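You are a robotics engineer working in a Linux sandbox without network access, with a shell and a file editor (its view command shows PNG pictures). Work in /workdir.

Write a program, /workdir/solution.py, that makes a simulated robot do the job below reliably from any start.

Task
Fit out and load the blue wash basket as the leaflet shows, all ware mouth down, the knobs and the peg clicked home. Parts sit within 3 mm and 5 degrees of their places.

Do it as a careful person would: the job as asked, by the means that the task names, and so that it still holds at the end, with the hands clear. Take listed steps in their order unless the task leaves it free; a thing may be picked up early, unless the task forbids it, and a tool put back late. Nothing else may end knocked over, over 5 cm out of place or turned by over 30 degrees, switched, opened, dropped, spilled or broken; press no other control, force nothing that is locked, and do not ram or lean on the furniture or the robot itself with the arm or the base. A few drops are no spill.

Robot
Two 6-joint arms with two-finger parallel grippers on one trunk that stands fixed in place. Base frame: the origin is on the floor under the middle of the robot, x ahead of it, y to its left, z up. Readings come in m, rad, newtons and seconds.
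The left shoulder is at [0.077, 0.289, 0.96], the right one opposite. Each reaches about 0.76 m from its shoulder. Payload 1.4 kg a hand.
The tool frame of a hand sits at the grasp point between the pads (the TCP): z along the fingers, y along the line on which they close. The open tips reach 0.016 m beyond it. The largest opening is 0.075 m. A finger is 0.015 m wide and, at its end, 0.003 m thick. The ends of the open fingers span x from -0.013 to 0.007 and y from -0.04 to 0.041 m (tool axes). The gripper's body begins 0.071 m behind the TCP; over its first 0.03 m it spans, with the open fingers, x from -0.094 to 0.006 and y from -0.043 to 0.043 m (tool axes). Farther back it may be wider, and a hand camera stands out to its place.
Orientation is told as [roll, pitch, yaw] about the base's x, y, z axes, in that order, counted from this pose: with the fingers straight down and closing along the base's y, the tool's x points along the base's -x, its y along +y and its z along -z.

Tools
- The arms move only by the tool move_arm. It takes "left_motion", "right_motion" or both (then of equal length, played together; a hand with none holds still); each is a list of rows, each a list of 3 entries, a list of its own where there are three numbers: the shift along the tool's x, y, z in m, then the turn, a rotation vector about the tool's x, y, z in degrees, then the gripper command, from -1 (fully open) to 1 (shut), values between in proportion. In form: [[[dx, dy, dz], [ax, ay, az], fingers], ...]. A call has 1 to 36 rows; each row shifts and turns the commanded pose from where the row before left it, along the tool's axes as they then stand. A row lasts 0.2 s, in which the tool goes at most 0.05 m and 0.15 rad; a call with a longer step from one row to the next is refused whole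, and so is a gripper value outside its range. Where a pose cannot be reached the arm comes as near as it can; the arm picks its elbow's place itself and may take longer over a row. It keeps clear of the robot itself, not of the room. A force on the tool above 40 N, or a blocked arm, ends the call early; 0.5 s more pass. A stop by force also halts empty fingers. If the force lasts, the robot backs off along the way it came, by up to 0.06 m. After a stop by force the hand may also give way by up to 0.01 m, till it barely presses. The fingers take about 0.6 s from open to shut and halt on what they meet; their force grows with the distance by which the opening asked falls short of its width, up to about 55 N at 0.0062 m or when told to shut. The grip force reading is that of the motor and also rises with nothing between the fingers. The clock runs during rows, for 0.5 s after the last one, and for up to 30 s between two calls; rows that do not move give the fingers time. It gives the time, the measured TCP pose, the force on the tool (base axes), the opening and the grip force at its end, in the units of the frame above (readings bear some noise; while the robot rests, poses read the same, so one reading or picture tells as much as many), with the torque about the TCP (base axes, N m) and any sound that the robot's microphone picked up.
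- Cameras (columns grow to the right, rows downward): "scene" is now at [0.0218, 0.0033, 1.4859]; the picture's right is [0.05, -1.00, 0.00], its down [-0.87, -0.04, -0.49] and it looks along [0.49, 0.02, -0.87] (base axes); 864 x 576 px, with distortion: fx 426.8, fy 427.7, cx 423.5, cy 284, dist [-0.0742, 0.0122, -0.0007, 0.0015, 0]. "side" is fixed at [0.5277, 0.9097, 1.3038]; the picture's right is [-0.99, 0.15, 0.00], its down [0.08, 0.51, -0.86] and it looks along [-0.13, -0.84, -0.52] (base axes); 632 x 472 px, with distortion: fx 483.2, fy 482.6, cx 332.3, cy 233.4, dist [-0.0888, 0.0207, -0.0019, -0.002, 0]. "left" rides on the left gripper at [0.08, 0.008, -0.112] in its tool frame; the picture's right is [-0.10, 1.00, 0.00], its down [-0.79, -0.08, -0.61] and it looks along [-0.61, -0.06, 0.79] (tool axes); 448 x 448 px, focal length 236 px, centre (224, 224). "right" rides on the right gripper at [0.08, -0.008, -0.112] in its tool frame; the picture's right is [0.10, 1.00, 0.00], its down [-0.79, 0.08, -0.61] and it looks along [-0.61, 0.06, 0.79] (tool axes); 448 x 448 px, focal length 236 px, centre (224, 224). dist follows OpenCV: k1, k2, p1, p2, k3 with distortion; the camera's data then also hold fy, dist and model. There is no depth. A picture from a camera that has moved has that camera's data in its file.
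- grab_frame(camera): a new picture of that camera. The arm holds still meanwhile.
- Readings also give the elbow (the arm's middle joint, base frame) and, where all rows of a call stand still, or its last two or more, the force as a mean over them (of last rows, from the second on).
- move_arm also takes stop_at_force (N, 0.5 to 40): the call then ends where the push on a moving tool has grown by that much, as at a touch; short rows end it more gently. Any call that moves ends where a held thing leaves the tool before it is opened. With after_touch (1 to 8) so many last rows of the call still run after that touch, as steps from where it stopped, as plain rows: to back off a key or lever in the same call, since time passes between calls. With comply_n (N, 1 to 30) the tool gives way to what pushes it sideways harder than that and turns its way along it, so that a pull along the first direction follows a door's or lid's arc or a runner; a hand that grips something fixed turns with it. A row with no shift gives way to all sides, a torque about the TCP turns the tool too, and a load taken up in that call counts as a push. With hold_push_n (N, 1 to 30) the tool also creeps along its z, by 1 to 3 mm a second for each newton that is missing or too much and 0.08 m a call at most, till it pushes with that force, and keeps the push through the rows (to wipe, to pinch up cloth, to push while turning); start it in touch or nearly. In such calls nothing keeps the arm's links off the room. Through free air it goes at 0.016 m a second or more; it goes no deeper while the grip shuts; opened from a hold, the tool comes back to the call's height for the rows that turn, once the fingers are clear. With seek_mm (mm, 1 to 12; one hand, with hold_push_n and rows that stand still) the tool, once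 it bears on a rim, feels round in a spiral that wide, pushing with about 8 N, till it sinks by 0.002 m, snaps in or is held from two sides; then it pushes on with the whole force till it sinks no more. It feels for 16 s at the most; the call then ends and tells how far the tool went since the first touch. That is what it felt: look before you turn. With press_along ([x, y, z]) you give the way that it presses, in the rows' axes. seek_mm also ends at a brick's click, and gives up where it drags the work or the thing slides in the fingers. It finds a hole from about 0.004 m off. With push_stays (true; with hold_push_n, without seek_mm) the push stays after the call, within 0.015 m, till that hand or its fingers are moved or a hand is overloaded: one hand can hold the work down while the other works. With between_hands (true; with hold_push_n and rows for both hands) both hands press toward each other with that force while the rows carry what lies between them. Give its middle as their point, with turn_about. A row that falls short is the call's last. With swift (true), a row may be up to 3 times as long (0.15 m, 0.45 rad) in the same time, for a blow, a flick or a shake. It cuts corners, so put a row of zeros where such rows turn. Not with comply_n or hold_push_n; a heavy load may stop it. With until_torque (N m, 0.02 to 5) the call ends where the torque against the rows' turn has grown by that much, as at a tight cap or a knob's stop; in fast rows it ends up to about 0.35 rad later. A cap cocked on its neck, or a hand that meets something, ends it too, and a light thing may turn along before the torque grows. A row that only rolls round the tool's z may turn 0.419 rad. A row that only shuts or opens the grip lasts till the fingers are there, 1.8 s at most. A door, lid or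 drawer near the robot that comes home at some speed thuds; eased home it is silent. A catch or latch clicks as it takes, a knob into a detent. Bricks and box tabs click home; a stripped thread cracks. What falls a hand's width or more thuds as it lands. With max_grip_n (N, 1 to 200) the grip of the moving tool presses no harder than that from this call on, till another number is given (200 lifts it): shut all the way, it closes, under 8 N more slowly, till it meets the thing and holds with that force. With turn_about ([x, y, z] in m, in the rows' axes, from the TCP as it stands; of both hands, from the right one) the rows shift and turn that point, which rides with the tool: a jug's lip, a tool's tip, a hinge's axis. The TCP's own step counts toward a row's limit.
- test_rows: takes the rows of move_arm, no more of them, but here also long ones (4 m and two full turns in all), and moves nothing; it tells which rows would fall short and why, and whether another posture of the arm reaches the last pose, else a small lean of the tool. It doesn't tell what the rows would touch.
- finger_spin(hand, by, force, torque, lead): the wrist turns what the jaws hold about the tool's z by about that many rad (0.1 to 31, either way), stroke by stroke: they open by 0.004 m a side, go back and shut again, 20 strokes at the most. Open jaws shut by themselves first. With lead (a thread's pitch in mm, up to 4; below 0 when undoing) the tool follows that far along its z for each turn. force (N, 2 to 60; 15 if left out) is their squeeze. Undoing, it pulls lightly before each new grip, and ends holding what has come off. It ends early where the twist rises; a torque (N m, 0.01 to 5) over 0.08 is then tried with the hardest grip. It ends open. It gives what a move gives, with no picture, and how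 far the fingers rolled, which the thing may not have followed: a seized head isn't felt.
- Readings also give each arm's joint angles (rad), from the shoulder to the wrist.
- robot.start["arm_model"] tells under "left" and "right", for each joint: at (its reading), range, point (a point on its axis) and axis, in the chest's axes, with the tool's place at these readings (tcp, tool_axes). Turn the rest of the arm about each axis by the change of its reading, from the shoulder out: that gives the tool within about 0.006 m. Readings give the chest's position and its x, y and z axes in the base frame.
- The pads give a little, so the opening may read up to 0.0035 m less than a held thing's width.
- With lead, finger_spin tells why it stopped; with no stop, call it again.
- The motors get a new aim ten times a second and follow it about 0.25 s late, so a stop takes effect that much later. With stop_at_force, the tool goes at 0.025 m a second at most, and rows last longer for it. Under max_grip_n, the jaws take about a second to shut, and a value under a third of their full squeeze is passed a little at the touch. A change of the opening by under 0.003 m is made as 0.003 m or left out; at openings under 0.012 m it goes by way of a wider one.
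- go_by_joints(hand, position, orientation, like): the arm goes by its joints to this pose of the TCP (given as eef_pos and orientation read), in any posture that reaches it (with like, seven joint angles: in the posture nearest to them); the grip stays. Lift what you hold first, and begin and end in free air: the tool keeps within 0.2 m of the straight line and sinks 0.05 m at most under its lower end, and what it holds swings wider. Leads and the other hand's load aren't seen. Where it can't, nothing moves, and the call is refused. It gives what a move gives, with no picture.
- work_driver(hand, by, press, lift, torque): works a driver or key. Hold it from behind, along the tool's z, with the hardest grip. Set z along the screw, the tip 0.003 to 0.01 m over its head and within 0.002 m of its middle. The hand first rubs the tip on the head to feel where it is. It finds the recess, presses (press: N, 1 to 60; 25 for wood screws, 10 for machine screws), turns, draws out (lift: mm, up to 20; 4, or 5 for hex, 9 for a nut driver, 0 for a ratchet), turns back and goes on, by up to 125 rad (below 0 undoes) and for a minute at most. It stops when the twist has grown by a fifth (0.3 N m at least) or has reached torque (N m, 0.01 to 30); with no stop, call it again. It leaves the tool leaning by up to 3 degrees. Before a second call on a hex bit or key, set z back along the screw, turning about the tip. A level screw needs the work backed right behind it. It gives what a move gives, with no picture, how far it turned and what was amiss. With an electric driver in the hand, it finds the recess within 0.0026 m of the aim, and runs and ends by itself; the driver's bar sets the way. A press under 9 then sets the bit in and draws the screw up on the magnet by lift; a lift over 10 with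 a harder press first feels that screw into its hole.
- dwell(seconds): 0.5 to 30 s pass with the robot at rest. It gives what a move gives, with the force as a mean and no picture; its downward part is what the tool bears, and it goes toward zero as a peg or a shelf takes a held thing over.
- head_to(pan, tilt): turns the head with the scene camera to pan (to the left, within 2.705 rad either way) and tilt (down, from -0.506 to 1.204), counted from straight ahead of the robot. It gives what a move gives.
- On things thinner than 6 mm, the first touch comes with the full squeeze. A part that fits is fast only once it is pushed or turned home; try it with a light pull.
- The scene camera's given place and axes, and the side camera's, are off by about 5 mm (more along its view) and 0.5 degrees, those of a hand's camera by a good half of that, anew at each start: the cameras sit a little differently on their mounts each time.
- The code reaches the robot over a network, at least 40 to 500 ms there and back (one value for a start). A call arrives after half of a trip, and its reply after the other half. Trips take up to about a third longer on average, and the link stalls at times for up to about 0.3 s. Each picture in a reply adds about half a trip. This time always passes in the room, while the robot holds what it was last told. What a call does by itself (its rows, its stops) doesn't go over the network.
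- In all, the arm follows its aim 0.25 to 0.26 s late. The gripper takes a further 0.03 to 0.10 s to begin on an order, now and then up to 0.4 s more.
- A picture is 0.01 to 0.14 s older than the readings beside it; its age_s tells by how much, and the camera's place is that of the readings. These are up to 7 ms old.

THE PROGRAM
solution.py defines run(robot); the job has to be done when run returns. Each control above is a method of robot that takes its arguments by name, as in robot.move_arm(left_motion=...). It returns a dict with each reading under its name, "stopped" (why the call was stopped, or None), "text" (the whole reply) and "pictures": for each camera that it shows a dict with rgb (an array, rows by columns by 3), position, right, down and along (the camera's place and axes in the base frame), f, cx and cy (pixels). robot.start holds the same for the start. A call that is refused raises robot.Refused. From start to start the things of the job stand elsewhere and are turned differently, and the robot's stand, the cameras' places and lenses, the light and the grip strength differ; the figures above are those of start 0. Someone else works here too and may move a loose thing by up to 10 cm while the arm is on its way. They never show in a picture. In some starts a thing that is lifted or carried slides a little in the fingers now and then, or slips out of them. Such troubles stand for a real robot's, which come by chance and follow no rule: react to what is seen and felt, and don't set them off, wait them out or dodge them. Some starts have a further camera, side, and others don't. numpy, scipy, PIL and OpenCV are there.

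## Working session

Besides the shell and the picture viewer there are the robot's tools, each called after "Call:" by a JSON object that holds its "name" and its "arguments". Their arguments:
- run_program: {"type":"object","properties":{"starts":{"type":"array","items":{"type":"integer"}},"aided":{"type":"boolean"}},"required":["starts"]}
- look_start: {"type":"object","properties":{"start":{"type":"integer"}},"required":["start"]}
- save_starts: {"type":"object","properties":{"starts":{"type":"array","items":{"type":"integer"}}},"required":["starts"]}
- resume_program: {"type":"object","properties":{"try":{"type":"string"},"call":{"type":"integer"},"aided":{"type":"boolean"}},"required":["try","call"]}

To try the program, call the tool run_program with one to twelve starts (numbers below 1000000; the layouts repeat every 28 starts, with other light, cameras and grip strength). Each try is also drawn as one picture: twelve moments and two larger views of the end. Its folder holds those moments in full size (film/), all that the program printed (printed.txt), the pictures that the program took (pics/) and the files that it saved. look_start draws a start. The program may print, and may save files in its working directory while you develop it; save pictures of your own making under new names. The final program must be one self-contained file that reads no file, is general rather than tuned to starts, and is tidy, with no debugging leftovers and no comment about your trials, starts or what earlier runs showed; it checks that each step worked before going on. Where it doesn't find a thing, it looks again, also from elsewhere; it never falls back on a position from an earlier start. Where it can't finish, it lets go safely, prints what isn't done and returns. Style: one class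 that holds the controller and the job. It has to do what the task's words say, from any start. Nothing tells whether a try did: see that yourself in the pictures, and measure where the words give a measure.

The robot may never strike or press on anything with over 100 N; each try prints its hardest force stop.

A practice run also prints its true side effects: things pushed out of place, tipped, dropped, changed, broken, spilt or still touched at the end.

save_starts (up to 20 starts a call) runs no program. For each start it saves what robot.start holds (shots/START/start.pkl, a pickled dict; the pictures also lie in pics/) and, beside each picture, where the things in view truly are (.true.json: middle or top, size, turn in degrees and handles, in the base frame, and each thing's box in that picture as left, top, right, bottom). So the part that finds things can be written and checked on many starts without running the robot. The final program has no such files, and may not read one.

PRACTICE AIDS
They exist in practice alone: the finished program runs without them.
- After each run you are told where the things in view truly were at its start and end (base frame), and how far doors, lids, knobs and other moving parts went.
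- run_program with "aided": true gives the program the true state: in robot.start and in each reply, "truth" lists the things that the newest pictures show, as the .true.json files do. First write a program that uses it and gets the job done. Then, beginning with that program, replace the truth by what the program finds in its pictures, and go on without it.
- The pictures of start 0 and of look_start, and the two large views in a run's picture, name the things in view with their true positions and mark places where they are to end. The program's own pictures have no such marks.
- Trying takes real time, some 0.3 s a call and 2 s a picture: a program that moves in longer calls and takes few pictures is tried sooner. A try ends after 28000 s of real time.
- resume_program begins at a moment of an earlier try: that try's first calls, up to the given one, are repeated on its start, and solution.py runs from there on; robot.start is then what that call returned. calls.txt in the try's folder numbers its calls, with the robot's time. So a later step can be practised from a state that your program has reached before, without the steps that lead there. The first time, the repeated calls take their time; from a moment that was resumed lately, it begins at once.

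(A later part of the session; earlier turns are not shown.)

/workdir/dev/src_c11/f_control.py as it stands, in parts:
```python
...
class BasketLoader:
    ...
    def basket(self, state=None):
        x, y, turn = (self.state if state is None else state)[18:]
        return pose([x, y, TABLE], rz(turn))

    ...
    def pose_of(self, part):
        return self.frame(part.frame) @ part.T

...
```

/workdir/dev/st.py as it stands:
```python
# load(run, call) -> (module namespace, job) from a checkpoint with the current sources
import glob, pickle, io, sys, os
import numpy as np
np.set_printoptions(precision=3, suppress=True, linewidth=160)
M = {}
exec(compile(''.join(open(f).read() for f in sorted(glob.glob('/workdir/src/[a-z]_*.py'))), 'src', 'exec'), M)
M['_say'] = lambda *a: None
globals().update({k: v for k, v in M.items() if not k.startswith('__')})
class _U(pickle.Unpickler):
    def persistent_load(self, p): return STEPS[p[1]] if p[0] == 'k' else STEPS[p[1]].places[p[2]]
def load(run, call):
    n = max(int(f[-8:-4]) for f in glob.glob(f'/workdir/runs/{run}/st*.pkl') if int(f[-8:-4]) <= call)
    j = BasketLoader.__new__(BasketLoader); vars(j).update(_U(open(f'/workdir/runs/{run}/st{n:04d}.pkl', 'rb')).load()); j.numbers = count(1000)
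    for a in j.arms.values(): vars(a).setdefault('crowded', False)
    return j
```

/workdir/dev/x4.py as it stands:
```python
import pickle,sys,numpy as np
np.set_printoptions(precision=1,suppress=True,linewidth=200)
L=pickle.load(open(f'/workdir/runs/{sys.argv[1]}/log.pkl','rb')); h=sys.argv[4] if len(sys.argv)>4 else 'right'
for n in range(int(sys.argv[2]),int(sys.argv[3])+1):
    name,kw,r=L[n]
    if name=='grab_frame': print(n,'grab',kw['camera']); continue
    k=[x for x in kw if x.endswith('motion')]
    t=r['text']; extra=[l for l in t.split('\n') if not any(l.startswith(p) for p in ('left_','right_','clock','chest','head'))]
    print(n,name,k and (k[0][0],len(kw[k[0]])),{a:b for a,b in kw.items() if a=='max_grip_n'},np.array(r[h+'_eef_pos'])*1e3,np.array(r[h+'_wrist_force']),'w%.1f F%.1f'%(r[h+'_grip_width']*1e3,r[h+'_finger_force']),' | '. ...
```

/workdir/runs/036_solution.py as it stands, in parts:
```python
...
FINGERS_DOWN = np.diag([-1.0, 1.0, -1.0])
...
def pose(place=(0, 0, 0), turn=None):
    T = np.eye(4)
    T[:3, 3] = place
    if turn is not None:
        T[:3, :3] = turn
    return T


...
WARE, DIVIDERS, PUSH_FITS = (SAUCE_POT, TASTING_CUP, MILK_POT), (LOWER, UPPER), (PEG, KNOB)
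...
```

View /workdir/v/a.png

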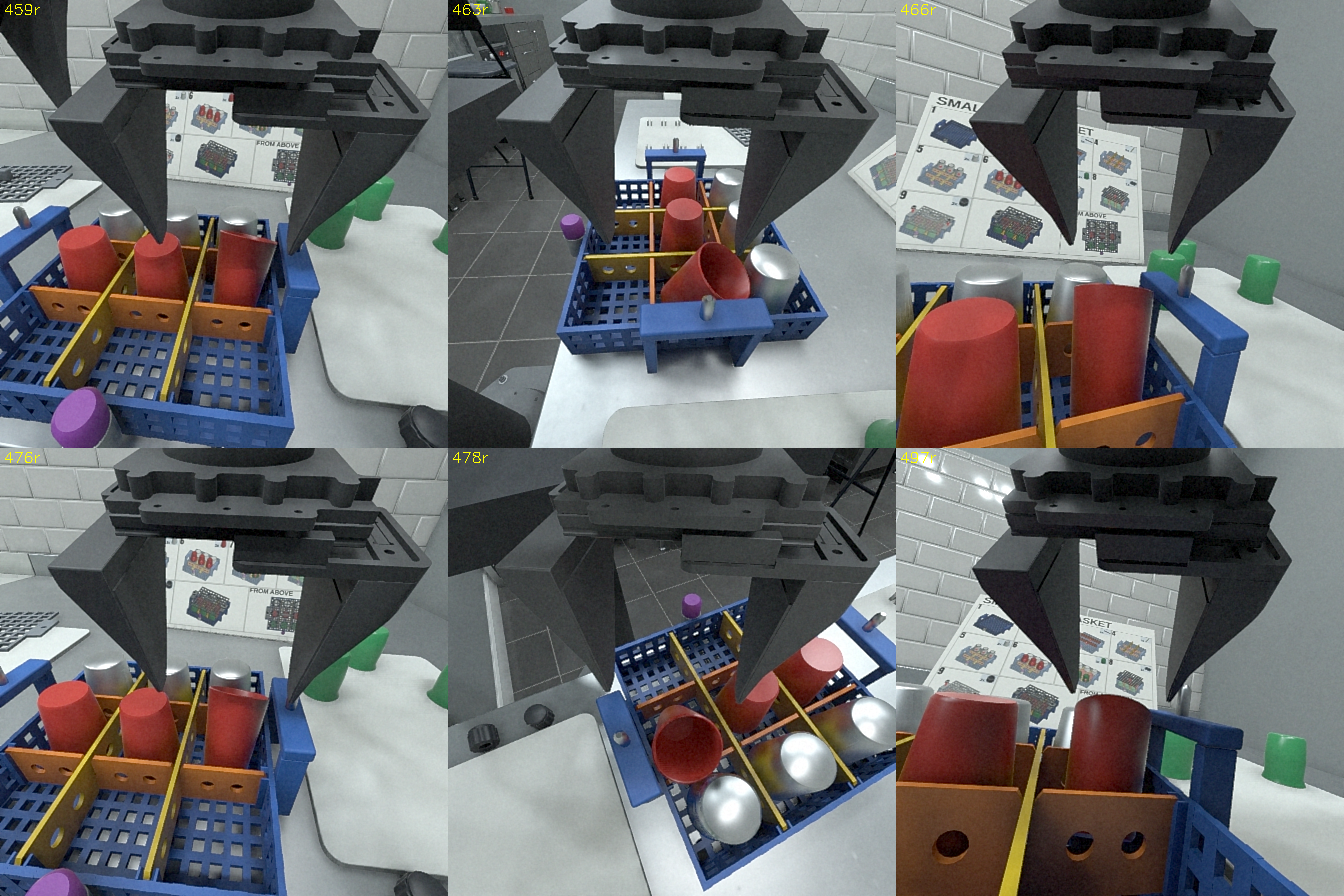

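```bash
cd /workdir; cat src/g_plan.py
```

```text
    # ------------------------------------------------------------ planning

    def posture_cost(self, hand, T):
        """How awkward the arm's posture is with the tool at T; infinite when it cannot be had."""
        q = self.joints(hand, T)
        if q is None:
            return np.inf
        margins = np.minimum(q - JOINT_LOW, JOINT_HIGH - q)
        if margins.min() < 0.06 or q[2] < 0.44:
            return np.inf
        return (3 * max(0, 1 - margins.min() / 0.3) ** 2 + 3 * max(0, (0.9 - q[2]) / 0.4) ** 2
                + 0.25 * q[5] ** 2 + 0.6 * (q[4] - np.pi / 2) ** 2)

    def raised(self, hand, T, height, slant=0.8):
        """T lifted by that height and drawn toward the shoulder as far as the reach needs, or None."""
        inward = unit(np.array([0.06 - T[0, 3], 0.3 * SIDE[hand] - T[1, 3], 0]))
        for pull in np.arange(0, slant * height + 1e-6, 0.003):
            lifted = shifted(T, height * UP + pull * inward)
            if self.posture_cost(hand, lifted) < np.inf:
                return lifted
        return None

    def spheres(self, hand, poses, opening, part=None):
        """For each tool pose, spheres that stand for the hand, the wrist and the part that the hand holds."""
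        own, (offsets, shift), spheres = hand_spheres(hand, opening), self.errors(hand), []
        if part:
            own = np.vstack([own, np.c_[apply(part.T, part.kind.surface), np.zeros(len(part.kind.surface))]])
        for T in poses:
            q = self.joints(hand, T)
            arm = np.zeros((4, 4)) if q is None else arm_spheres(hand, q + offsets) + [*shift, 0]
            spheres.append(np.vstack([np.c_[apply(T, own[:, :3]), own[:, 3]], arm]))
        return np.array(spheres)

    def other_arm(self, hand):
        other = OTHER[hand]
        return self.spheres(other, [self.tool(other)], self.opening(other))[0]

    def holds(self, hand, part, T, way, slant, leaning=False):
        """The cost of the best way to hold the part at T with a (grasp, width), and that way's spin.

        The hand comes from above, with at most that slant. A way in which it would brush something costs over
        BLOCKED, and over twice that if it would run into it.
        With leaning, the part may lean as far as still lets it right itself when it is let go.
        """
        kind, (G, width), ways = part.kind, way, []
        spins = kind.leaning if leaning else kind.spins
        tools = T @ spins @ G
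        roll = 0.17 + abs(T[2, 2]) * np.hypot(*T[:2, 2]) if kind.round else 0.8
        usable = (tools[:, 2, 2] < -0.4) & (np.abs(tools[:, 2, 1]) < roll)
        for spin, tool in zip(spins[usable], tools[usable]):
            lean = np.arccos(min(1, -tool[2, 2]))
            cost = self.posture_cost(hand, tool) + (lean / rad(27 + 23 * slant)) ** 2 + 3 * tool[2, 1] ** 2
            top = self.raised(hand, tool, HOVER, slant) if cost < np.inf else None
            if top is not None:
                cost += 0.3 * self.posture_cost(hand, top) + 6 * max(0, tool[2, 0] - 0.15) + 18 * (1 - spin[2, 2])
                ways.append((cost, spin, tool, top))
        if not ways:
            return np.inf, None
        solids = self.bounds + self.standing(part)
        parked = self.spheres(OTHER[hand], [PARKED[OTHER[hand]]], FULL_OPENING)[0, FINGER_SPHERES:]
        poses = [X for _, _, tool, top in ways for X in (tool, shifted(tool, (top - tool)[:3, 3] / 2))]
        spheres = self.spheres(hand, poses, width + kind.leeway)
        room, spare, above = (gaps(spheres, group).reshape(-1, 2).min(1)
                              for group in (solids, self.loose_things(part), [TABLE_TOP] + self.trays))
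        apart = sphere_gaps(spheres[1::2, FINGER_SPHERES:] + [0, 0, 0.04, 0], parked) - ARM_GAP
        body = gaps(spheres[::2, FINGER_SPHERES:], [TABLE_TOP, (kind.form, T)] + self.trays + solids)
        room = np.min([room, spare - 0.003, body - 0.003, apart], axis=0)
        costs = ([way[0] for way in ways] + 5 * np.maximum(0, 1 - room / 0.012) ** 2
                 + 4 * np.maximum(0, 0.5 - above / 0.004) + 20 * (room < 0)
                 + BLOCKED * ((room < -0.003) | (above < -0.006)) + BLOCKED * ((room < -0.01) | (above < -0.009)))
        return costs.min(), ways[costs.argmin()][1]

    def stroke(self, hand, held):
        """The cost and the tool's poses of the best sweep against the holder that swings a peg, held so, into line.

        An arm that has to reach across to the holder sags too much for it.
        """
        tilt, top, choices = grip_tilt(inv(held)), self.fixtures[0][1][:3, 3] + HOLDER_TOP * UP, []
        for lean in range(10, 51, 8) if SIDE[hand] * top[1] > -0.05 else ():
            first, last = tilt - lean, max(BEST_TILT - lean, -22)
            if last + 5 < first <= 56:
                arc = [stroke_point(slope) for slope in rad(np.linspace(first, last, 9))]
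                sweep = np.array([pose(head, tool_axes(np.pi, rad(lean))) @ pose(-held[:3, 3])
                                  for head in [arc[0] + [-0.008, 0, 0], arc[0] + [-0.003, 0, 0]] + arc])
                cost = abs(lean - BEST_TILT) / 25 + (max(0, first) / 36) ** 3
                for path in (pose(top, rz(heading)) @ sweep for heading in rad(np.arange(0, 360, 15))):
                    choices.append((cost + self.posture_cost(hand, path[0]), path))
        solids, best = self.obstacles(*self.of_kind(PEG)), (np.inf, None)
        for cost, path in sorted(choices, key=lambda choice: choice[0]):
            if cost >= best[0]:
                break
            poses = [shifted(path[0], 0.03 * UP), path[0], path[-1], path[-1] @ pose([0.012, 0, 0])]
            if sum(self.posture_cost(hand, T) for T in poses) < np.inf:
                spheres = self.spheres(hand, poses[:3], 0.02)
                cost += 5 * max(0, 1 - gaps(spheres, self.loose_things(*self.of_kind(PEG))).min() / 0.025) ** 2
                if cost < best[0] and gaps(spheres, solids).min() > 0.005:
                    best = (cost, path)
        return best

    def meeting(self, hand, part, held, place):
        """The cost of passing on a divider held so by its edges, its pose for that and the other hand's grasp."""
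        other, choices = OTHER[hand], []
        grasps = [(self.holds(other, part, self.basket() @ place, (G, width), 0.05)[0], spin @ G)
                  for G, width in part.kind.grasps if width < 0.01 for spin in part.kind.spins]
        for x, y, yaw, roll in product((0.34, 0.42, 0.5), (-0.1, 0, 0.1), rad(np.arange(0, 360, 20)),
                                       rad([-60, -45, -30, 30, 45, 60])):
            T = pose([x, y, 0.92], rz(yaw) @ rx(roll))
            cost = self.posture_cost(hand, T @ inv(held))
            for later, G in grasps if cost < 5 and (T @ inv(held))[2, 2] < -0.4 else ():
                reach = [self.posture_cost(other, T @ G @ pose(-back * UP)) for back in (0, 0.11)]
                choices.append((cost + 0.5 * later + np.mean(reach), T, G))
        solids, best = self.obstacles(part), (BLOCKED / 2, None, None)
        for cost, T, G in sorted(choices, key=lambda choice: choice[0]):
            if cost < best[0]:
                giver, taker = self.spheres(hand, [T @ inv(held)], 0.05), self.spheres(other, [T @ G], 0.03)
                fingers, bodies = (sphere_gaps(taker[:, start:], giver[0, start:])[0] for start in (0, FINGER_SPHERES))
                cost += 100 * max(0, 0.035 - fingers) + 100 * max(0, 0.07 - bodies)
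                if cost < best[0] and fingers > 0.01 and min(gaps(giver, solids), gaps(taker, solids))[0] > 0.02:
                    best = (cost, T, G)
        return best

    def endings(self, part, place):
        """For each hand and grasp, the cost of seating the part with it, as holds gives it."""
        ways = []
        for hand, (G, width) in product(SIDE, part.kind.grasps):
            if part.kind in DIVIDERS and width > 0.01:
                cost, T, _ = self.meeting(hand, part, inv(G), place) if part.fallen else (np.inf, None, None)
                ways.append((np.inf if T is None else 5 + cost + grip_tilt(pose(turn=rx(-np.pi / 2)) @ G) / 10, None))
            elif part.kind not in PUSH_FITS or PUSH_TILTS[0] < grip_tilt(G) < PUSH_TILTS[1]:
                ways.append(self.holds(hand, part, self.basket() @ place, (G, width), 0.05))
            elif part.kind is PEG:
                cost = max(self.stroke(hand, pose(turn=ry(slip)) @ inv(G))[0] for slip in (-0.08, 0.08))
                ways.append((cost + 2, None))
            else:
                ways.append((np.inf, None))
        return ways

    def stages(self, part, lying):
        """Free places where the part can be stood or laid down, to be taken up again in another way."""
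        kind, now = part.kind, self.pose_of(part)
        leans = rad([90, 118] if now[2, 2] < -0.5 else [90])
        turns = [rz(a) @ ry(lean) for a in rad(np.arange(0, 360, 30)) for lean in leans] if lying else [np.eye(3)]
        if not kind.round:
            return []
        if kind is PEG:
            return [self.basket() @ pose([x, y, FLOOR + resting_height(kind, turn)], turn)
                    for x, y in ((0, 0), (0.035, -0.025), (0, 0.03), (-0.035, -0.025)) for turn in turns]
        solids, places = self.obstacles(part), []
        if kind in WARE and now[2, 2] > 0.8:
            cells = [self.basket() @ pose([x, y, FLOOR + kind.below]) for x, y in product((-CELL, 0, CELL), repeat=2)]
            places = [T for T in cells if distance(T[None, :3, 3], self.things(part))[0] > 0.027]
        size, spots = np.linalg.norm(kind.corners[:, :2 if now[2, 2] > 0.8 else 3], axis=1).max(), []
        for x in np.arange(-0.205, 0.1, 0.02):
            for y in np.arange(-0.09, 0.5, 0.02):
                middle = apply(self.trays[0][1], [x, y, 0])
                middle[2] = self.support(middle)
                ring = middle + circle(12) * (size + 0.008)
                room = distance(np.vstack([ring + z * UP for z in (0.011, 0.03, -0.004)]), solids).reshape(3, -1)
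                if (room[:2].min() > 0.0105 and room[2].max() < 0 and np.linalg.norm((middle - now[:3, 3])[:2]) > 0.02
                        and not self.over_basket(middle)):
                    spots.append(middle)
        between, near = (spread_out(sorted(spots, key=lambda p: np.hypot(p[0] - 0.33, p[1] - y)), 0.05)[:5]
                         for y in (0, np.copysign(0.3, now[1, 3])))
        for spot in spread_out(between + near, 0.03):
            places += [pose(spot + resting_height(kind, turn) * UP, turn) for turn in turns]
        return places

    def may_lean(self, part, stage):
        """Tells whether a fallen part may be stood up at the stage by letting it go aslant."""
        return part.fallen and stage[2, 2] > 0.9

    def plan(self, parts, place):
        """The cheapest next move that brings one of the parts to the place, at once or by way of a stage."""
        def table(part, T, slant=0.05, leaning=False, after=None):
            ways = enumerate(product(SIDE, kind.grasps))
            return [self.holds(hand, part, T, G, slant, leaning) if after is None or after[way][0] < BLOCKED
                    else (np.inf, None) for way, (hand, G) in ways]

        def leg(begin, end):
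            costs = [a[0] + b[0] for a, b in zip(begin, end)]
            return min(costs), int(np.argmin(costs))

        kind, moves = parts[0].kind, []
        for part in parts:
            upright = self.pose_of(part)[2, 2]
            part.fallen, askew = upright < 0.8, upright < 0.975 and kind in (*WARE, KNOB)
            begin = [(cost + 3 * part.tried.count(way), spin) for way, (cost, spin)
                     in enumerate(table(part, self.pose_of(part), 0.05 if part.frame == "basket" else 0.35))]
            end = self.endings(part, place)
            cost, way = leg(begin, end)
            moves.append((cost + 25 * askew, way, part, begin, end, None))
        _, _, part, begin, end, _ = min(moves, key=lambda move: min(way[0] for way in move[3]))
        for lying, bar in ((True, 25),) if kind is PEG else ((False, 7), (True, BLOCKED if part.fallen else np.inf)):
            if min(move[0] for move in moves) <= bar or part.stagings > 4:
                break
            tilts = [grip_tilt(G) for _, (G, _) in product(SIDE, kind.grasps)]
            if kind is PEG:
                end = [(25, None) if np.isnan(tilt) and now[0] > BLOCKED else way
                       for tilt, now, way in zip(tilts, begin, end)]
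            elif lying:
                end = [(20 if 50 < tilt < 80 else np.inf, None) for tilt in tilts]
            for T in self.stages(part, lying):
                cost, way = leg(begin, table(part, T, leaning=self.may_lean(part, T), after=begin))
                if cost < min(BLOCKED, *(move[0] for move in moves)):
                    moves.append((cost + leg(table(part, T, after=end), end)[0] + 2, way, part, begin, end, T))
        cost, way, part, begin, end, stage = min(moves, key=lambda move: move[0])
        if cost > BLOCKED and (stage is not None or begin[way][0] > 2 * BLOCKED or end[way][0] > BLOCKED):
            return None
        G, width = kind.grasps[way % len(kind.grasps)]
        return Record(part=part, hand=list(SIDE)[way // len(kind.grasps)], grip=begin[way][1] @ G, width=width, way=way,
                      target=Record(frame="basket", T=place, place=place) if stage is None else self.stage_at(stage),
                      spin=np.eye(4))

    def stage_at(self, T):
        stage = Record(place=None)
        self.set_pose(stage, T)
        return stage
```

```bash
cd /workdir; python3 dev/pv.py 036_start320 3 1.0 448 450 452; python3 dev/x4.py 036_start320 446 456 right | cut -c1-220; python3 dev/x4.py 036_start320 469 472 right | cut -c1-220;  python3 dev/x4.py 036_start320 485 487 left | cut -c1-220; sed -n 162,330p src/i_job.py
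```

```text
446 move_arm ('r', 1) {'max_grip_n': 12} [650.8 -84.  793.4] [0.4 0.3 0.2] w39.1 F7.9 right joints allow a turn about the tool's z of: [2.094, -2.
447 move_arm ('r', 6) {} [650.8 -84.1 841.2] [-0.9  0.  -1.9] w39.1 F7.7 right joints allow a turn about the tool's z of: [2.094, -2.
448 grab right
449 move_arm ('r', 22) {} [440.8  34.2 853.2] [-0.3  0.   0.3] w37.8 F9.3 right joints allow a turn about the tool's z of: [0.873, -3.
450 grab right
451 move_arm ('l', 12) {} [440.5  34.2 852.8] [ 0.5 -0.1 -0.2] w37.8 F9.4 left joints allow a turn about the tool's z of: [0.175, -4.0
452 grab left
453 move_arm ('r', 3) {} [439.8  33.9 842.5] [-0.9  0.2  0. ] w37.8 F9.6 right joints allow a turn about the tool's z of: [0.873, -0.
454 move_arm ('r', 6) {} [433.3  32.4 817.7] [-0.2  0.7  0. ] w14.2 F0.5 right joints allow a turn about the tool's z of: [0.873, -3.
455 move_arm ('r', 1) {} [432.2  34.1 818.8] [-0.3 -1.  -0.2] w30.1 F0.1 right joints allow a turn about the tool's z of: [0.873, -3.
456 move_arm ('r', 1) {} [433.6  36.2 819.1] [ 0.1 -0.3  0. ] w74.5 F0.0 right joints allow a turn about the tool's z of: [0.873, -3.
469 move_arm ('r', 3) {} [459.6  28.5 809.7] [-1.1  1.5  2.7] w56.3 F0.1 right joints allow a turn about the tool's z of: [0.873, -3.
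470 move_arm ('r', 1) {'max_grip_n': 12} [457.3  25.2 806.2] [0.2 0.7 2.2] w48.4 F13.6 right joints allow a turn about the tool's z of: [0.873, -3.
471 move_arm ('r', 1) {} [458.3  26.9 806. ] [-0.6  0.9  0.9] w55.3 F0.1 right joints allow a turn about the tool's z of: [0.873, -3.
472 move_arm ('r', 4) {} [458.7  27.1 825.6] [ 0.4 -0.3 -0.6] w55.4 F0.0 right joints allow a turn about the tool's z of: [0.873, -1.
485 move_arm ('l', 5) {} [447.5  36.9 815.5] [-0.7 -0.1  1.1] w56.3 F0.1 left joints allow a turn about the tool's z of: [2.269, -1.9
486 move_arm ('l', 1) {'max_grip_n': 12} [447.4  35.9 815.2] [-0.4 -0.1  1.6] w49.9 F10.9 left joints allow a turn about the tool's z of: [2.269, -1.9
487 move_arm ('l', 1) {} [447.5  36.4 814.3] [0.5 0.4 1. ] w54.7 F0.1 left joints allow a turn about the tool's z of: [2.269, -1.9
    def goal(self, move, height, aside=(0, 0)):
        """The tool's pose that holds the part so high above its target."""
        return shifted(self.pose_of(move.target) @ move.spin @ inv(move.part.T), [*aside, height])

    def offsets(self, move):
        """How far the feet of the held part are from where they are to rest."""
        feet = move.part.kind.feet
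        return apply(self.pose_of(move.part), feet) - apply(self.pose_of(move.target) @ move.spin, feet)

    def line_up(self, move, height, within, aside=(0, 0)):
        return self.settle(move.hand, self.goal(move, height, aside), apply(move.part.T, move.part.kind.feet), within)

    def way_to_hold(self, move, T, staging):
        return self.holds(move.hand, move.part, T, (inv(move.part.T), move.width), 0.3,
                          staging and self.may_lean(move.part, T))

    def let_down(self, move, start, end, aside=(0, 0)):
        """Lowers the held part along its target's plumb line, with care from the height start to the height end."""
        foot = apply(move.part.T, move.part.kind.feet).mean(0)
        return (self.glide(move.hand, self.goal(move, start, aside), 0.004, free=False)
                and self.creep(move.hand, self.goal(move, end, aside), foot, start - end - 0.005))

    def carry(self, move, height):
        """Brings the held part over its target, and again if it or the basket is then seen to have shifted."""
        hand, part, target = move.hand, move.part, move.target
        for _ in range(3):
            cost, move.spin = self.way_to_hold(move, self.pose_of(target), target.place is None)
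            if cost > BLOCKED + 18 or not self.travel(hand, self.goal(move, height)):
                return False
            before = self.goal(move, height)
            if self.observe(move):
                change = to_vector(inv(before) @ self.goal(move, height))
                if np.linalg.norm(change[:3]) < 0.012 and np.linalg.norm(change[3:]) < rad(5):
                    return True
            elif not (self.held(hand) and self.find_basket_again(hand)):
                return False
        return False

    def swing_peg(self, move):
        """Turns the peg in a light grip, by its pin against the holder, till it points along the fingers."""
        hand, part, deeper, gain = move.hand, move.part, -0.002, 0
        for _ in range(7):
            tilt = grip_tilt(inv(part.T))
            if PUSH_TILTS[0] < tilt < PUSH_TILTS[1]:
                return True
            if gain < 5:
                self.locate_holder(hand)
                deeper = min(deeper + 0.002, 0.002)
            path = self.stroke(hand, part.T)[1]
            if path is None:
                return False
            path, way = [shifted(T, -deeper * UP) for T in path], unit((path[1] - path[0])[:3, 3])
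            if not (self.travel(hand, shifted(path[0], 0.03 * UP)) and self.settle(hand, path[0], PAD[None], 0.002)):
                return False
            self.set_fingers(hand, 0, max_grip_n=1)
            self.push(hand, path[1:], part.T[:3, 3], np.outer(np.minimum(0.5 * np.arange(len(path)), 1.3), way))
            for force in (2.0, 2.7, 3.4):
                if (path[-1] - self.tool(hand))[:3, 3] @ way < 0.0015:
                    break
                self.push(hand, path[-1:], part.T[:3, 3], [force * way])
            self.glide(hand, shifted(path[-1], 0.03 * UP - 0.01 * way), 0.007, free=False)
            self.set_fingers(hand, 0, max_grip_n=PEG.squeeze)
            view = self.look(hand)
            self.refit_held(view, part, np.arange(tilt + 4, max(-10, tilt - 80), -8))
            if not self.check_hold(hand, view):
                return False
            gain = tilt - grip_tilt(inv(part.T))
        return False

    def hand_over(self, move):
        """Passes a divider that is held by its edges to the other hand, which takes it by its faces."""
        giver, taker, part = move.hand, OTHER[move.hand], move.part
        _, T, G = self.meeting(giver, part, part.T, move.target.place)
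        if T is None:
            return False
        self.set_fingers(taker, 0.032)
        if not (self.travel(giver, T @ inv(part.T)) and self.check_hold(giver, self.look(giver))
                and self.travel(taker, self.pose_of(part) @ G @ pose(-0.11 * UP))):
            return False
        for back in (0.06, 0.03):
            reached = self.glide(taker, self.pose_of(part) @ G @ pose(-back * UP))
            self.sight_part(self.look(taker), part, NO_DOUBT, doubt(0.004, 0.02))
        taken = reached and self.glide(taker, self.pose_of(part) @ G, 0.008) and self.close_on(taker, part, G, 0.003)
        if taken:
            move.hand, move.grip, move.width = taker, G, 0.003
            part.covariance = doubt([0.003, 0.0003, 0.003], [0.005, 0.04, 0.005], part.T)
        idle = OTHER[move.hand]
        self.set_fingers(idle, 0.056)
        self.glide(idle, self.tool(idle) @ pose(-0.07 * UP), free=False)
        self.park(idle)
        return self.check_hold(move.hand) and taken

    def lower_ware(self, move):
        """Lets a cup down into its cell and sets it on the middle of it."""
        hand, entry = move.hand, move.part.kind.entry
        if not (self.line_up(move, entry + 0.004, 0.0025)
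                and self.glide(hand, self.goal(move, 0.014), 0.008, free=False)
                and self.check_hold(hand) and self.offsets(move)[0, 2] < 0.022):
            return False
        self.sight_basket(self.look(hand))
        for _ in range(3):
            self.let_down(move, 0.008, 0)
            off = self.offsets(move)[0]
            if np.linalg.norm(off[:2]) < 0.0013 and off[2] < 0.005:
                break
            self.glide(hand, self.goal(move, 0.015), free=False)
        else:
            self.let_down(move, 0.008, 0)
        return True

    def thread(self, move):
        """Feels the part into its guides, into its socket or onto its studs, and takes it home."""
        hand, kind, jams = move.hand, move.part.kind, 0
        for attempt, aside in enumerate(POKES):
            if not (self.line_up(move, kind.entry + 0.012, 0.002, aside) and (attempt % 3 or self.observe(move))
                    and self.let_down(move, kind.entry + 0.007, kind.entry - 0.005, aside)):
                return False
            if self.offsets(move)[:, 2].max() > kind.entry - 0.004:
                self.press(hand, self.tool(hand), apply(move.part.T, kind.feet).mean(0), [1, 2, 3, 3])
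            if not self.observe(move):
                return False
            off = self.offsets(move)
            depth, astray = kind.entry - off[:, 2].max(), np.abs(off[:, :2]).max()
            if depth > 0.0028 and astray < 0.0035 or kind is PEG and depth > 0.0006 and astray < 0.002:
                if self.take_home(move):
                    return True
                jams += kind in PUSH_FITS
            self.glide(hand, self.goal(move, kind.entry + 0.013, aside), free=False)
            if jams == 3:
                break
        return False

    def take_home(self, move):
        """Lets a threaded part down to its seat. A peg or knob is pushed till it clicks.

        A divider slides the last of its way by itself, should the fingers come down on one that crosses it.
        """
        hand, part, force = move.hand, move.part, 0
        if part.kind not in PUSH_FITS:
            self.glide(hand, self.goal(move, -0.006), 0.006, free=False)
            self.relax(hand)
            return self.offsets(move)[:, 2].max() < (0.016 if part.kind is UPPER else 0.007)
        seat = shifted(self.tool(hand), -self.offsets(move)[0, 2] * UP)
        for most in (22, 29, 36):
            if self.clicks > move.clicks or self.reply[hand + "_wrist_force"][2] > 32 or self.reply["stopped"]:
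                break
            self.press(hand, seat, part.T[:3, 3], np.linspace(force, most, 7)[1:])
            force = most
        self.press(hand, self.tool(hand), part.T[:3, 3], [force / 2, 3])
        self.relax(hand)
        part.clicked = self.clicks > move.clicks
        return part.clicked

    def lift(self, move):
        """Draws the held part up, a leaning divider set upright first. If it is caught, it is put back and let go."""
        hand, part, start = move.hand, move.part, self.tool(move.hand)
        if part.width < 0.01 and abs(start[2, 1]) > 0.08:
            foot = apply(self.pose_of(part), part.kind.feet).mean(0)
            roll = to_pose([0, 0, 0, *np.arcsin(start[2, 1]) * unit(np.cross(UP, start[:3, 1]))])
            self.glide(hand, shifted(roll @ shifted(start, -foot), foot + 0.002 * UP), 0.008, free=False)
        height = self.tool(hand)[2, 3] + HOVER
        self.back_off(hand)
        caught = self.tool(hand)[2, 3] < height - 0.009 and self.reply[hand + "_wrist_force"][2] < -3
        if caught and self.check_hold(hand):
            self.glide(hand, start, 0.008, free=False)
            self.let_go(move)
        return self.held(hand) and self.check_hold(hand, self.look(hand))

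    def put(self, move):
```

View /workdir/v/a.png

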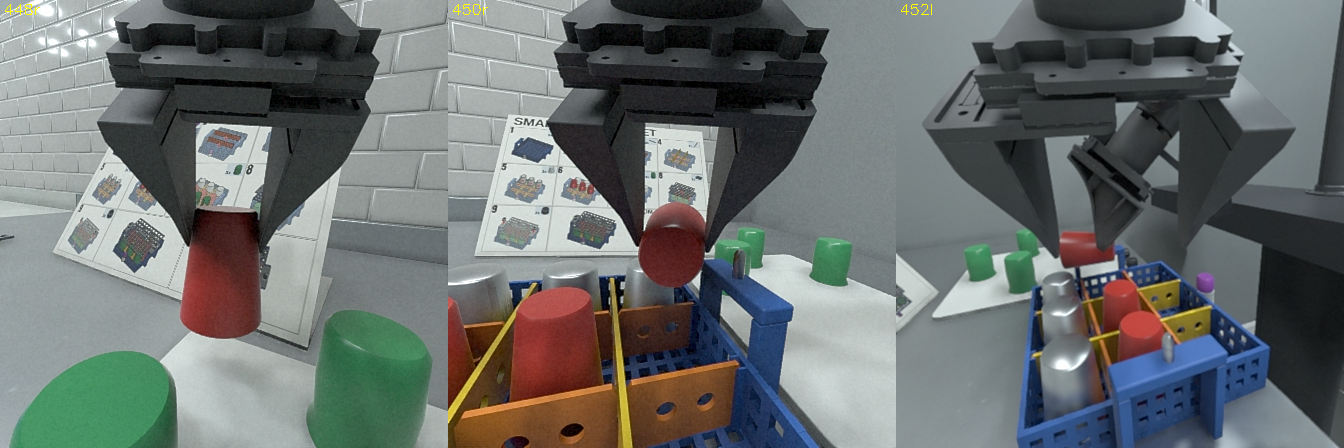

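```bash
cd /workdir; sed -n 100,280p src/f_control.py; cd dev; cat > y11.py <<'E'
from st import *
L=pickle.load(open('../runs/036_start320/log.pkl','rb'))
j=load('036_start320',439)
r=L[447][2]; T=pose(r['right_eef_pos'],Rotation.from_euler('xyz',r['right_orientation']).as_matrix()@FINGERS_DOWN)
for row in L[449][1]['right_motion']:
    T=T@pose(row[0],Rotation.from_rotvec(np.radians(row[1])).as_matrix()); print((T[:3,3]*1e3).round(),(T[:3,2]*100).round(),row[2])
print(L[449][2]['text'][:600]); print(L[449][2]['clock']-L[448][2].get('clock',L[447][2]['clock']))
print([(p.kind.name,(j.pose_of(p)[:3,3]*1e3).round()) for p in j.parts if p.kind in WARE], j.basket()[:3,3])
E
python3 y11.py
```

```text
    def take_joints(self, hand, q):
        arm = self.arms[hand]
        if q is not None:
            arm.play, arm.q = np.clip(arm.play + q - arm.q, -BACKLASH, BACKLASH), q

    def take_reply(self, reply):
        heard = reply["text"].lower().partition("heard")[2]
        self.reply, self.clicks = reply, self.clicks + ("snap" in heard or "click" in heard)
        for hand in SIDE:
            self.take_joints(hand, inverse(hand, self.read_pose(hand)))

    def sync(self, hand):
        """Gives the arm an absolute aim where it stands, so that its commanded pose is known."""
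        arm, place = self.arms[hand], self.read_pose(hand)
        with suppress(self.robot.Refused):
            self.take_reply(self.robot.go_by_joints(
                hand=hand, position=self.reply[hand + "_eef_pos"], orientation=self.reply[hand + "_orientation"],
                like=self.reply[hand + "_joint angles"]))
            arm.command, arm.synced = place, True

    def send(self, hand, commands, **options):
        """Plays a list of commanded poses, one or more rows each. Tells whether all were played.

        The robot takes rows to 0.1 mm and 0.01 degrees, so what rounding leaves over goes into the next row.
        """
        arm, rows, last = self.arms[hand], [], self.arms[hand].command
        for T in commands:
            step = to_vector(inv(last) @ T)
            n = int(max(np.linalg.norm(step[:3]) / 0.048, np.linalg.norm(step[3:]) / 0.145)) + 1
            for rows_left in range(n, 0, -1):
                step = to_vector(inv(last) @ T) / rows_left
                shift, turn = step[:3].round(4), np.degrees(step[3:]).round(2)
                rows.append([shift.tolist(), turn.tolist(), float(arm.grip)])
                last = last @ to_pose(np.r_[shift, rad(turn)])
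        for i in range(0, len(rows), 36):
            self.take_reply(self.robot.move_arm(**{hand + "_motion": rows[i:i + 36]}, **options))
            arm.crowded = "the other arm" in self.reply["text"]
            if self.reply["stopped"] or "out of reach" in self.reply["text"]:
                arm.command, arm.synced = self.read_pose(hand), False
                if self.reply["stopped"]:
                    self.arms[OTHER[hand]].synced = False
                else:
                    self.sync(hand)
                return False
        arm.command = last
        return True

    def make_way(self, hand):
        """Parks the other hand if it has just kept this one from moving. Tells whether it did."""
        crowded = self.arms[hand].crowded and not self.held(OTHER[hand])
        if crowded:
            self.park(OTHER[hand])
        return crowded

    def drive(self, hand, path, rest=1, free=True):
        """Follows a path of joint angles, leading each joint by its friction, which it learns in free air."""
        arm = self.arms[hand]
        start, before = arm.q, arm.q - arm.play
        aim = inverse(hand, arm.command)
        aim, way, commands = start.copy() if aim is None else aim, np.zeros(6), []
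        for q in path:
            moves = np.abs(q - before) > rad(0.04)
            way[moves] = np.sign(q - before)[moves]
            before = np.where(moves, q, before)
            aim = np.where(way == 0, aim, q + way * BACKLASH + np.where(way > 0, arm.lag[1], arm.lag[0]))
            commands.append(forward(hand, np.clip(aim, JOINT_LOW, JOINT_HIGH)))
        played = self.send(hand, commands + commands[-1:] * rest)
        if played and free and arm.synced and np.linalg.norm(self.reply[hand + "_wrist_force"]) < 4:
            for j in np.flatnonzero(way):
                side, gain = int(way[j] > 0), 0.35 if abs(arm.q[j] - start[j]) < rad(6) else 0.15
                change = gain * np.clip(aim[j] - arm.q[j] - arm.lag[side, j], -FRICTION[j], FRICTION[j])
                arm.lag[side, j] += change
                arm.lag[1 - side, j] += 0.4 * change
            arm.lag = np.clip(arm.lag, [-2 * FRICTION, -0.2 * FRICTION], [0.2 * FRICTION, 2 * FRICTION])
        return played

    def glide(self, hand, T, speed=0.012, **options):
        """Moves the tool straight to T, by speed metres a row, easing in at the end."""
        now = self.tool(hand)
        step = to_vector(inv(now) @ T)
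        n = int(max(np.linalg.norm(step[:3]) / speed, np.linalg.norm(step[3:]) / (6 * speed)) + 0.8)
        shares = [*np.arange(1, n) / n, 1 - 0.3 / n, 1] if n else [1]
        path = [self.joints(hand, now @ to_pose(step * share)) for share in shares]
        if any(q is None for q in path) or np.minimum(path[-1] - JOINT_LOW, JOINT_HIGH - path[-1]).min() < 0:
            return False
        return self.drive(hand, path, **options) or self.make_way(hand) and self.drive(hand, path[-2:], **options)

    def settle(self, hand, T, points, within):
        """Glides to T, and again till these points of the tool lie that near to where they belong."""
        for _ in range(4):
            if not self.glide(hand, T):
                return False
            off = np.linalg.norm((apply(self.tool(hand), points) - apply(T, points))[:, :2], axis=1).max()
            if off < within:
                break
        return off < within + 0.004

    def creep(self, hand, T, point, clear):
        """Lets the tool down to T in small steps, steering a point of it back onto its plumb line after each.

        It stops early where the tool no longer follows, because it rests on something. Higher than clear
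        above T it is more likely held by the joints' friction, so it is given more time there.
        """
        arm, behind = self.arms[hand], 0
        for _ in range(16):
            tool = self.tool(hand)
            off = apply(T, point) - apply(tool, point)
            high = -off[2] > clear
            if off[2] > -0.0005 or behind > (0.007 if high else 0.0024):
                break
            turn, pivot = rz(0.6 * yaw_of(T @ inv(tool))), apply(arm.command, point)
            down = 0.002 if np.linalg.norm(off[:2]) < 0.0009 else 0.0012
            if not self.send(hand, [pose(pivot + [*0.7 * off[:2], -down], turn) @ shifted(arm.command, -pivot)] * 2):
                return False
            sunk = (tool - self.tool(hand))[2, 3]
            behind = 0 if high and sunk > down / 2 else max(0, behind + down - sunk)
        return True

    def push(self, hand, poses, point, forces):
        """Leads the tool through the poses, a row each, while a point of it bears on something with those forces."""
        path = []
        for T, force in zip(poses, forces):
            q = self.joints(hand, T)
            if q is None:
                return False
            places = np.array([apply(forward(hand, q + 1e-4 * e), point) for e in np.eye(7, 6)])
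            path.append(q + (places[:6] - places[6]) @ force / 1e-4 / STIFFNESS)
        return self.drive(hand, path, free=False)

    def press(self, hand, T, point, forces):
        return self.push(hand, [T] * len(forces), point, np.outer(forces, -UP))

    def route(self, hand, T):
        """The joint path to T that goes up as far as the things on the way need, across, and down."""
        arm, part = self.arms[hand], self.held(hand)
        ends, goal, routes = (self.tool(hand), T), self.joints(hand, T), []
        for level in np.arange(min(end[2, 3] for end in ends), 1.14, 0.02):
            vias = [self.raised(hand, end, level - end[2, 3]) if level > end[2, 3] else end for end in ends]
            vias = [None if via is None else self.joints(hand, via) for via in vias]
            if goal is None or any(q is None for q in vias):
                continue
            across = [self.modelled_pose(hand, q) for q in [vias[0]] + joint_path(*vias)]
            spheres = self.spheres(hand, across, self.opening(hand), part)
            room, apart = gaps(spheres, self.obstacles(part)).min(), sphere_gaps(spheres, self.other_arm(hand)).min()
            routes.append(Record(room=min(room, 0.018), apart=apart, path=(
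                joint_path(arm.q, vias[0], 0.07) + joint_path(*vias) + joint_path(vias[1], goal, 0.06))))
            if room >= 0.018:
                break
        return max(routes, key=lambda route: route.room, default=None)

    def travel(self, hand, T):
        """Goes to T through free air, after the other hand has made way if it has to and can."""
        arm, parking = self.arms[hand], T is PARKED[hand]
        arm.local, arm.watching = np.eye(4), None
        for _ in range(2):
            if not arm.synced:
                self.sync(hand)
            route = self.route(hand, T)
            if route is None:
                return False
            if route.apart < ARM_GAP and not parking:
                if self.held(OTHER[hand]):
                    return False
                self.park(OTHER[hand])
            if self.drive(hand, route.path):
                return True
            if parking or not self.make_way(hand):
                break
        return False

    def park(self, hand):
        for _ in range(2):
            if np.linalg.norm(self.tool(hand)[:3, 3] - PARKED[hand][:3, 3]) > 0.05:
                self.travel(hand, PARKED[hand])

    def set_fingers(self, hand, opening, **options):
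        arm = self.arms[hand]
        grip, arm.grip = arm.grip, np.clip(1 - 2 * opening / FULL_OPENING, -1, 1)
        if options or grip != arm.grip:
            self.send(hand, [arm.command], **options)

[652. -87. 845.] [ 59.  20. -78.] 1.0
[651. -87. 859.] [ 59.  20. -78.] 1.0
[646. -80. 879.] [ 58.  21. -78.] 1.0
[644. -80. 893.] [ 58.  21. -78.] 1.0
[643. -81. 899.] [ 58.  21. -78.] 1.0
[632. -77. 889.] [ 56.  18. -81.] 1.0
[616. -62. 887.] [ 55.  14. -82.] 1.0
[593. -44. 886.] [ 54.   9. -84.] 1.0
[570. -27. 886.] [ 53.   3. -85.] 1.0
[546. -12. 886.] [ 53.  -3. -85.] 1.0
[523.   0. 887.] [ 53.  -8. -84.] 1.0
[500.  11. 889.] [ 54. -14. -83.] 1.0
[478.  20. 892.] [ 56. -19. -81.] 1.0
[456.  27. 896.] [ 58. -24. -78.] 1.0
[442.  31. 899.] [ 60. -27. -75.] 1.0
[436.  32. 900.] [ 61. -28. -74.] 1.0
[437.  35. 883.] [ 61. -28. -74.] 1.0
[437.  35. 870.] [ 61. -28. -74.] 1.0
[436.  34. 853.] [ 61. -28. -74.] 1.0
[436.  34. 840.] [ 61. -28. -74.] 1.0
[435.  33. 835.] [ 61. -28. -74.] 1.0
[435.  33. 835.] [ 61. -28. -74.] 1.0
clock: 1027.3
left_eef_pos: [0.384, 0.2843, 0.982]
left_orientation: [0.004, -0.593, -1.25]
left_wrist_force: [-0.5, 0.6, -0.5]
left_ft_torque: [-0.02, 0.02, 0.02]
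left_grip_width: 0.0745
left_finger_force: 0.0
left_joint angles: [-0.122, 0.098, 0.0, 1.733, 1.175, 0.993, -1.33]
left_elbow: [0.1051, 0.306, 1.223]
right_eef_pos: [0.4408, 0.0342, 0.8532]
right_orientation: [-0.085, -0.74, -0.279]
right_wrist_force: [-0.3, 0.0, 0.3]
right_ft_torque: [0.01, 0.0, 0.0]
right_grip_width: 0.0378
right_finger_force: 9.3
right_joint angles: [0.876, 0.845, 0.0, 1.201, 0.841, 2.276, 1.093]
right_elbow: [0.
6.5
[('tasting cup', array([442., 160., 781.])), ('tasting cup', array([441.,  95., 781.])), ('tasting cup', array([650., -92., 781.])), ('milk pot', array([ 569., -255.,  778.])), ('milk pot', array([ 650., -174.,  778.])), ('milk pot', array([568., -91., 778.])), ('sauce pot', array([506., 162., 779.])), ('sauce pot', array([505.,  96., 778.])), ('sauce pot', array([507.,  32., 778.]))] [0.442 0.096 0.74 ]
```

```bash
cd /workdir; for d in runs/036_start*; do echo "== $d"; grep -E "left the tool|put False|pick False|set_aside|search|CHECK .* False|refind|STEP .*False|lift False|Traceback" $d/dbg.txt | head -12 | cut -c1-130; done; echo; grep -cE "P [lr] (sauce|tasti|milk ) (right|left) " runs/036*/dbg.txt; grep -E "P (r .{4,5} right|l .{4,5} left) False" runs/03[2-6]*/dbg.txt | cut -c1-90 | head -40; sed -n 1,47p src/b_shape.py | grep -A8 "def shape"; sed -n 122,134p src/c_models.py
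```

```text
== runs/036_start312
318|634 CHECK sauce pot False [ 0.1 -2.   0.1] 
464|858 CHECK sauce pot False [ 0.6  2.2 -0. ] 
== runs/036_start320
454|1038   STOP stopped in row 6 (right hand): the held thing left the tool; the commanded pose is now the measured one
454|1038  put False
455|1043  set_aside True
473|1117  pick False open 55.4 F 0
489|1191  pick False open 54.7 F 0
504|1267  pick False open 54.0 F 0
518|1331  pick False open 55.3 F 0
533|1401  pick False open 54.5 F 0
550|1467  refind False [398  87 740] ax[  0   0 100] -90
550|1467  pick False open 56.5 F 0
561|1505  refind True [442  92 740] ax[  0   0 100] -90
572|1538  pick False open 55.1 F 0
== runs/036_start321
276|597  pick False open 57.5 F 0
284|649  search sauce pot True ['[ 473 -154  779] ax[  0   0 100]', '[ 557 -238  779] ax[  0   0 100]', '[289 -28 771] ax[   0    
415|969 CHECK sauce pot False [-0.6 -1.9  0. ] 
707|1561   STOP stopped in row 6 (left hand): the held thing left the tool; the commanded pose is now the measured one
710|1564  lift False roll 0 gone
710|1564  put False
== runs/036_start323
379|740 CHECK sauce pot False [-1.1  1.7  0. ] 
415|805 CHECK sauce pot False [-0.8  2.2  0. ] 
530|1040 CHECK tasting cup False [-1.6  2.1  0.1] 
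628|1237   STOP stopped in row 5 (right hand): the held thing left the tool; the commanded pose is now the measured one
631|1240  lift False roll -0 gone
631|1240  put False
781|1540  search knob True ['[ 321 -142  757] ax[-45  12  89]', '[ 328 -269  751] ax[-74  68   0]']
== runs/036_start328
332|645 CHECK sauce pot False [ 3.3 -2.4  0.1] 
410|781 CHECK sauce pot False [ 2.7 -0.5 -0. ] 
687|1298 CHECK milk pot False [-1.8  1.5  0. ] 
== runs/036_start329
324|643  pick False open 56.3 F 0
== runs/036_start331
339|645 CHECK sauce pot False [-1.5  1.7  0.1] 
473|880  pick False open 53.4 F 0
482|909  search tasting cup True ['[ 661 -243  781] ax[  0   0 100]', '[ 429 -362  781] ax[  0   0 100]']
524|1002   STOP stopped in row 8 (right hand): the held thing left the tool; the commanded pose is now the measured one
524|1002  put False
525|1005  set_aside True
715|1394  pick False open 72.7 F 0
== runs/036_start334
306|568 CHECK sauce pot False [-0.9 -2.   0.1] 
365|670 CHECK sauce pot False [-0.   2.6 -0.1] 
582|1059   STOP stopped in row 6 (right hand): the held thing left the tool; the commanded pose is now the measured one
585|1062  lift False roll -0 gone
585|1062  put False
631|1144 CHECK milk pot False [ 1.5 -1.7  0.2] 
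702|1296  pick False open 72.6 F 0

runs/036_start312/dbg.txt:33
runs/036_start320/dbg.txt:18
runs/036_start321/dbg.txt:32
runs/036_start323/dbg.txt:36
runs/036_start328/dbg.txt:36
runs/036_start329/dbg.txt:27
runs/036_start331/dbg.txt:31
runs/036_start334/dbg.txt:36
runs/033_start297/dbg.txt:98|219    P l lower left False 0.29 n46 [0. 0. 0.][0. 0. 0.]
runs/033_start297/dbg.txt:115|256    P l lower left False 0.16 n29 [0. 0. 0.][0. 0. 0.]
runs/033_start297/dbg.txt:150|311    P l upper left False 0.24 n30 [0. 0. 0.][0. 0. 0.]
runs/033_start297/dbg.txt:167|347    P l upper left False 0.27 n28 [0. 0. 0.][0. 0. 0.]
runs/033_start298/dbg.txt:99|223    P l lower left False 0.33 n51 [0. 0. 0.][0. 0. 0.]
runs/033_start299/dbg.txt:64|159    P l lower left False 0.28 n38 [0. 0. 0.][0. 0. 0.]
runs/033_start299/dbg.txt:97|212    P l lower left False 0.27 n42 [0. 0. 0.][0. 0. 0.]
runs/033_start299/dbg.txt:116|251    P l lower left False 0.09 n17 [0. 0. 0.][0. 0. 0.]
runs/033_start299/dbg.txt:184|363    P l upper left False 0.26 n27 [0. 0. 0.][0. 0. 0.]
runs/034_start306/dbg.txt:223|467    P r upper right False 0.21 n34 [0. 0. 0.][0. 0. 0.]
runs/035_start309/dbg.txt:233|551    P l upper left False 0.10 n15 [0. 0. 0.][0. 0. 0.]
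runs/035_start309/dbg.txt:264|605    P l upper left False 0.08 n13 [0. 0. 0.][0. 0. 0.]
runs/035_start310/dbg.txt:169|439    P l lower left False 0.23 n36 [0. 0. 0.][0. 0. 0.]
runs/035_start310/dbg.txt:239|556    P l upper left False 0.09 n11 [0. 0. 0.][0. 0. 0.]
runs/035_start310/dbg.txt:275|615    P l upper left False 0.19 n26 [0. 0. 0.][0. 0. 0.]
runs/036_start320/dbg.txt:141|358    P l lower left False 0.33 n54 [0. 0. 0.][0. 0. 0.]
runs/036_start320/dbg.txt:450|1027    P r tasti right False 0.21 n37 [0. 0. 0.][0. 0. 0.]
runs/036_start334/dbg.txt:234|443    P l upper left False 0.34 n43 [0. 0. 0.][0. 0. 0.]
def shape(colour, boxes=(), rounds=(), hulls=None, edges=()):
    if hulls is None:
        hulls = [box_corners(b) for b in boxes] + [round_corners(r) for r in rounds]
    return Record(colour=colour, boxes=np.array(boxes, float).reshape(-1, 6), hulls=hulls,
                  rounds=np.array(rounds, float).reshape(-1, 6), edges=np.vstack([np.zeros((0, 9)), *edges]),
                  size=np.abs(np.vstack(hulls)).max(0) + 0.02)


def surface(form):
GRID_SHAPE = shape("grey", [(-0.1, 0.1, -0.088, 0.088, -0.013, GRID_FACE),
                            (-0.1225, 0.1225, -0.035, 0.035, -0.013, GRID_FACE),
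                            (-0.03, 0.03, -0.006, 0.006, GRID_FACE, 0.013)], edges=GRID_HOLES + GRID_BORDER)


def grasp(height, tilt, along=0.0, yaw=0.0):
    """The tool's pose in a part's frame, with the pads at that height and so far along it toward the camera."""
    return pose(turn=rz(yaw)) @ pose([-along, 0, height], tool_axes(0, rad(tilt))) @ pose(-PAD)


def grip_tilt(G):
    """The tilt in degrees of a grasp across a part's axis; not a number for one along it."""
    return np.degrees(np.arctan2(-G[2, 0], -G[2, 2])) if abs(G[2, 1]) < 0.5 else np.nan
```

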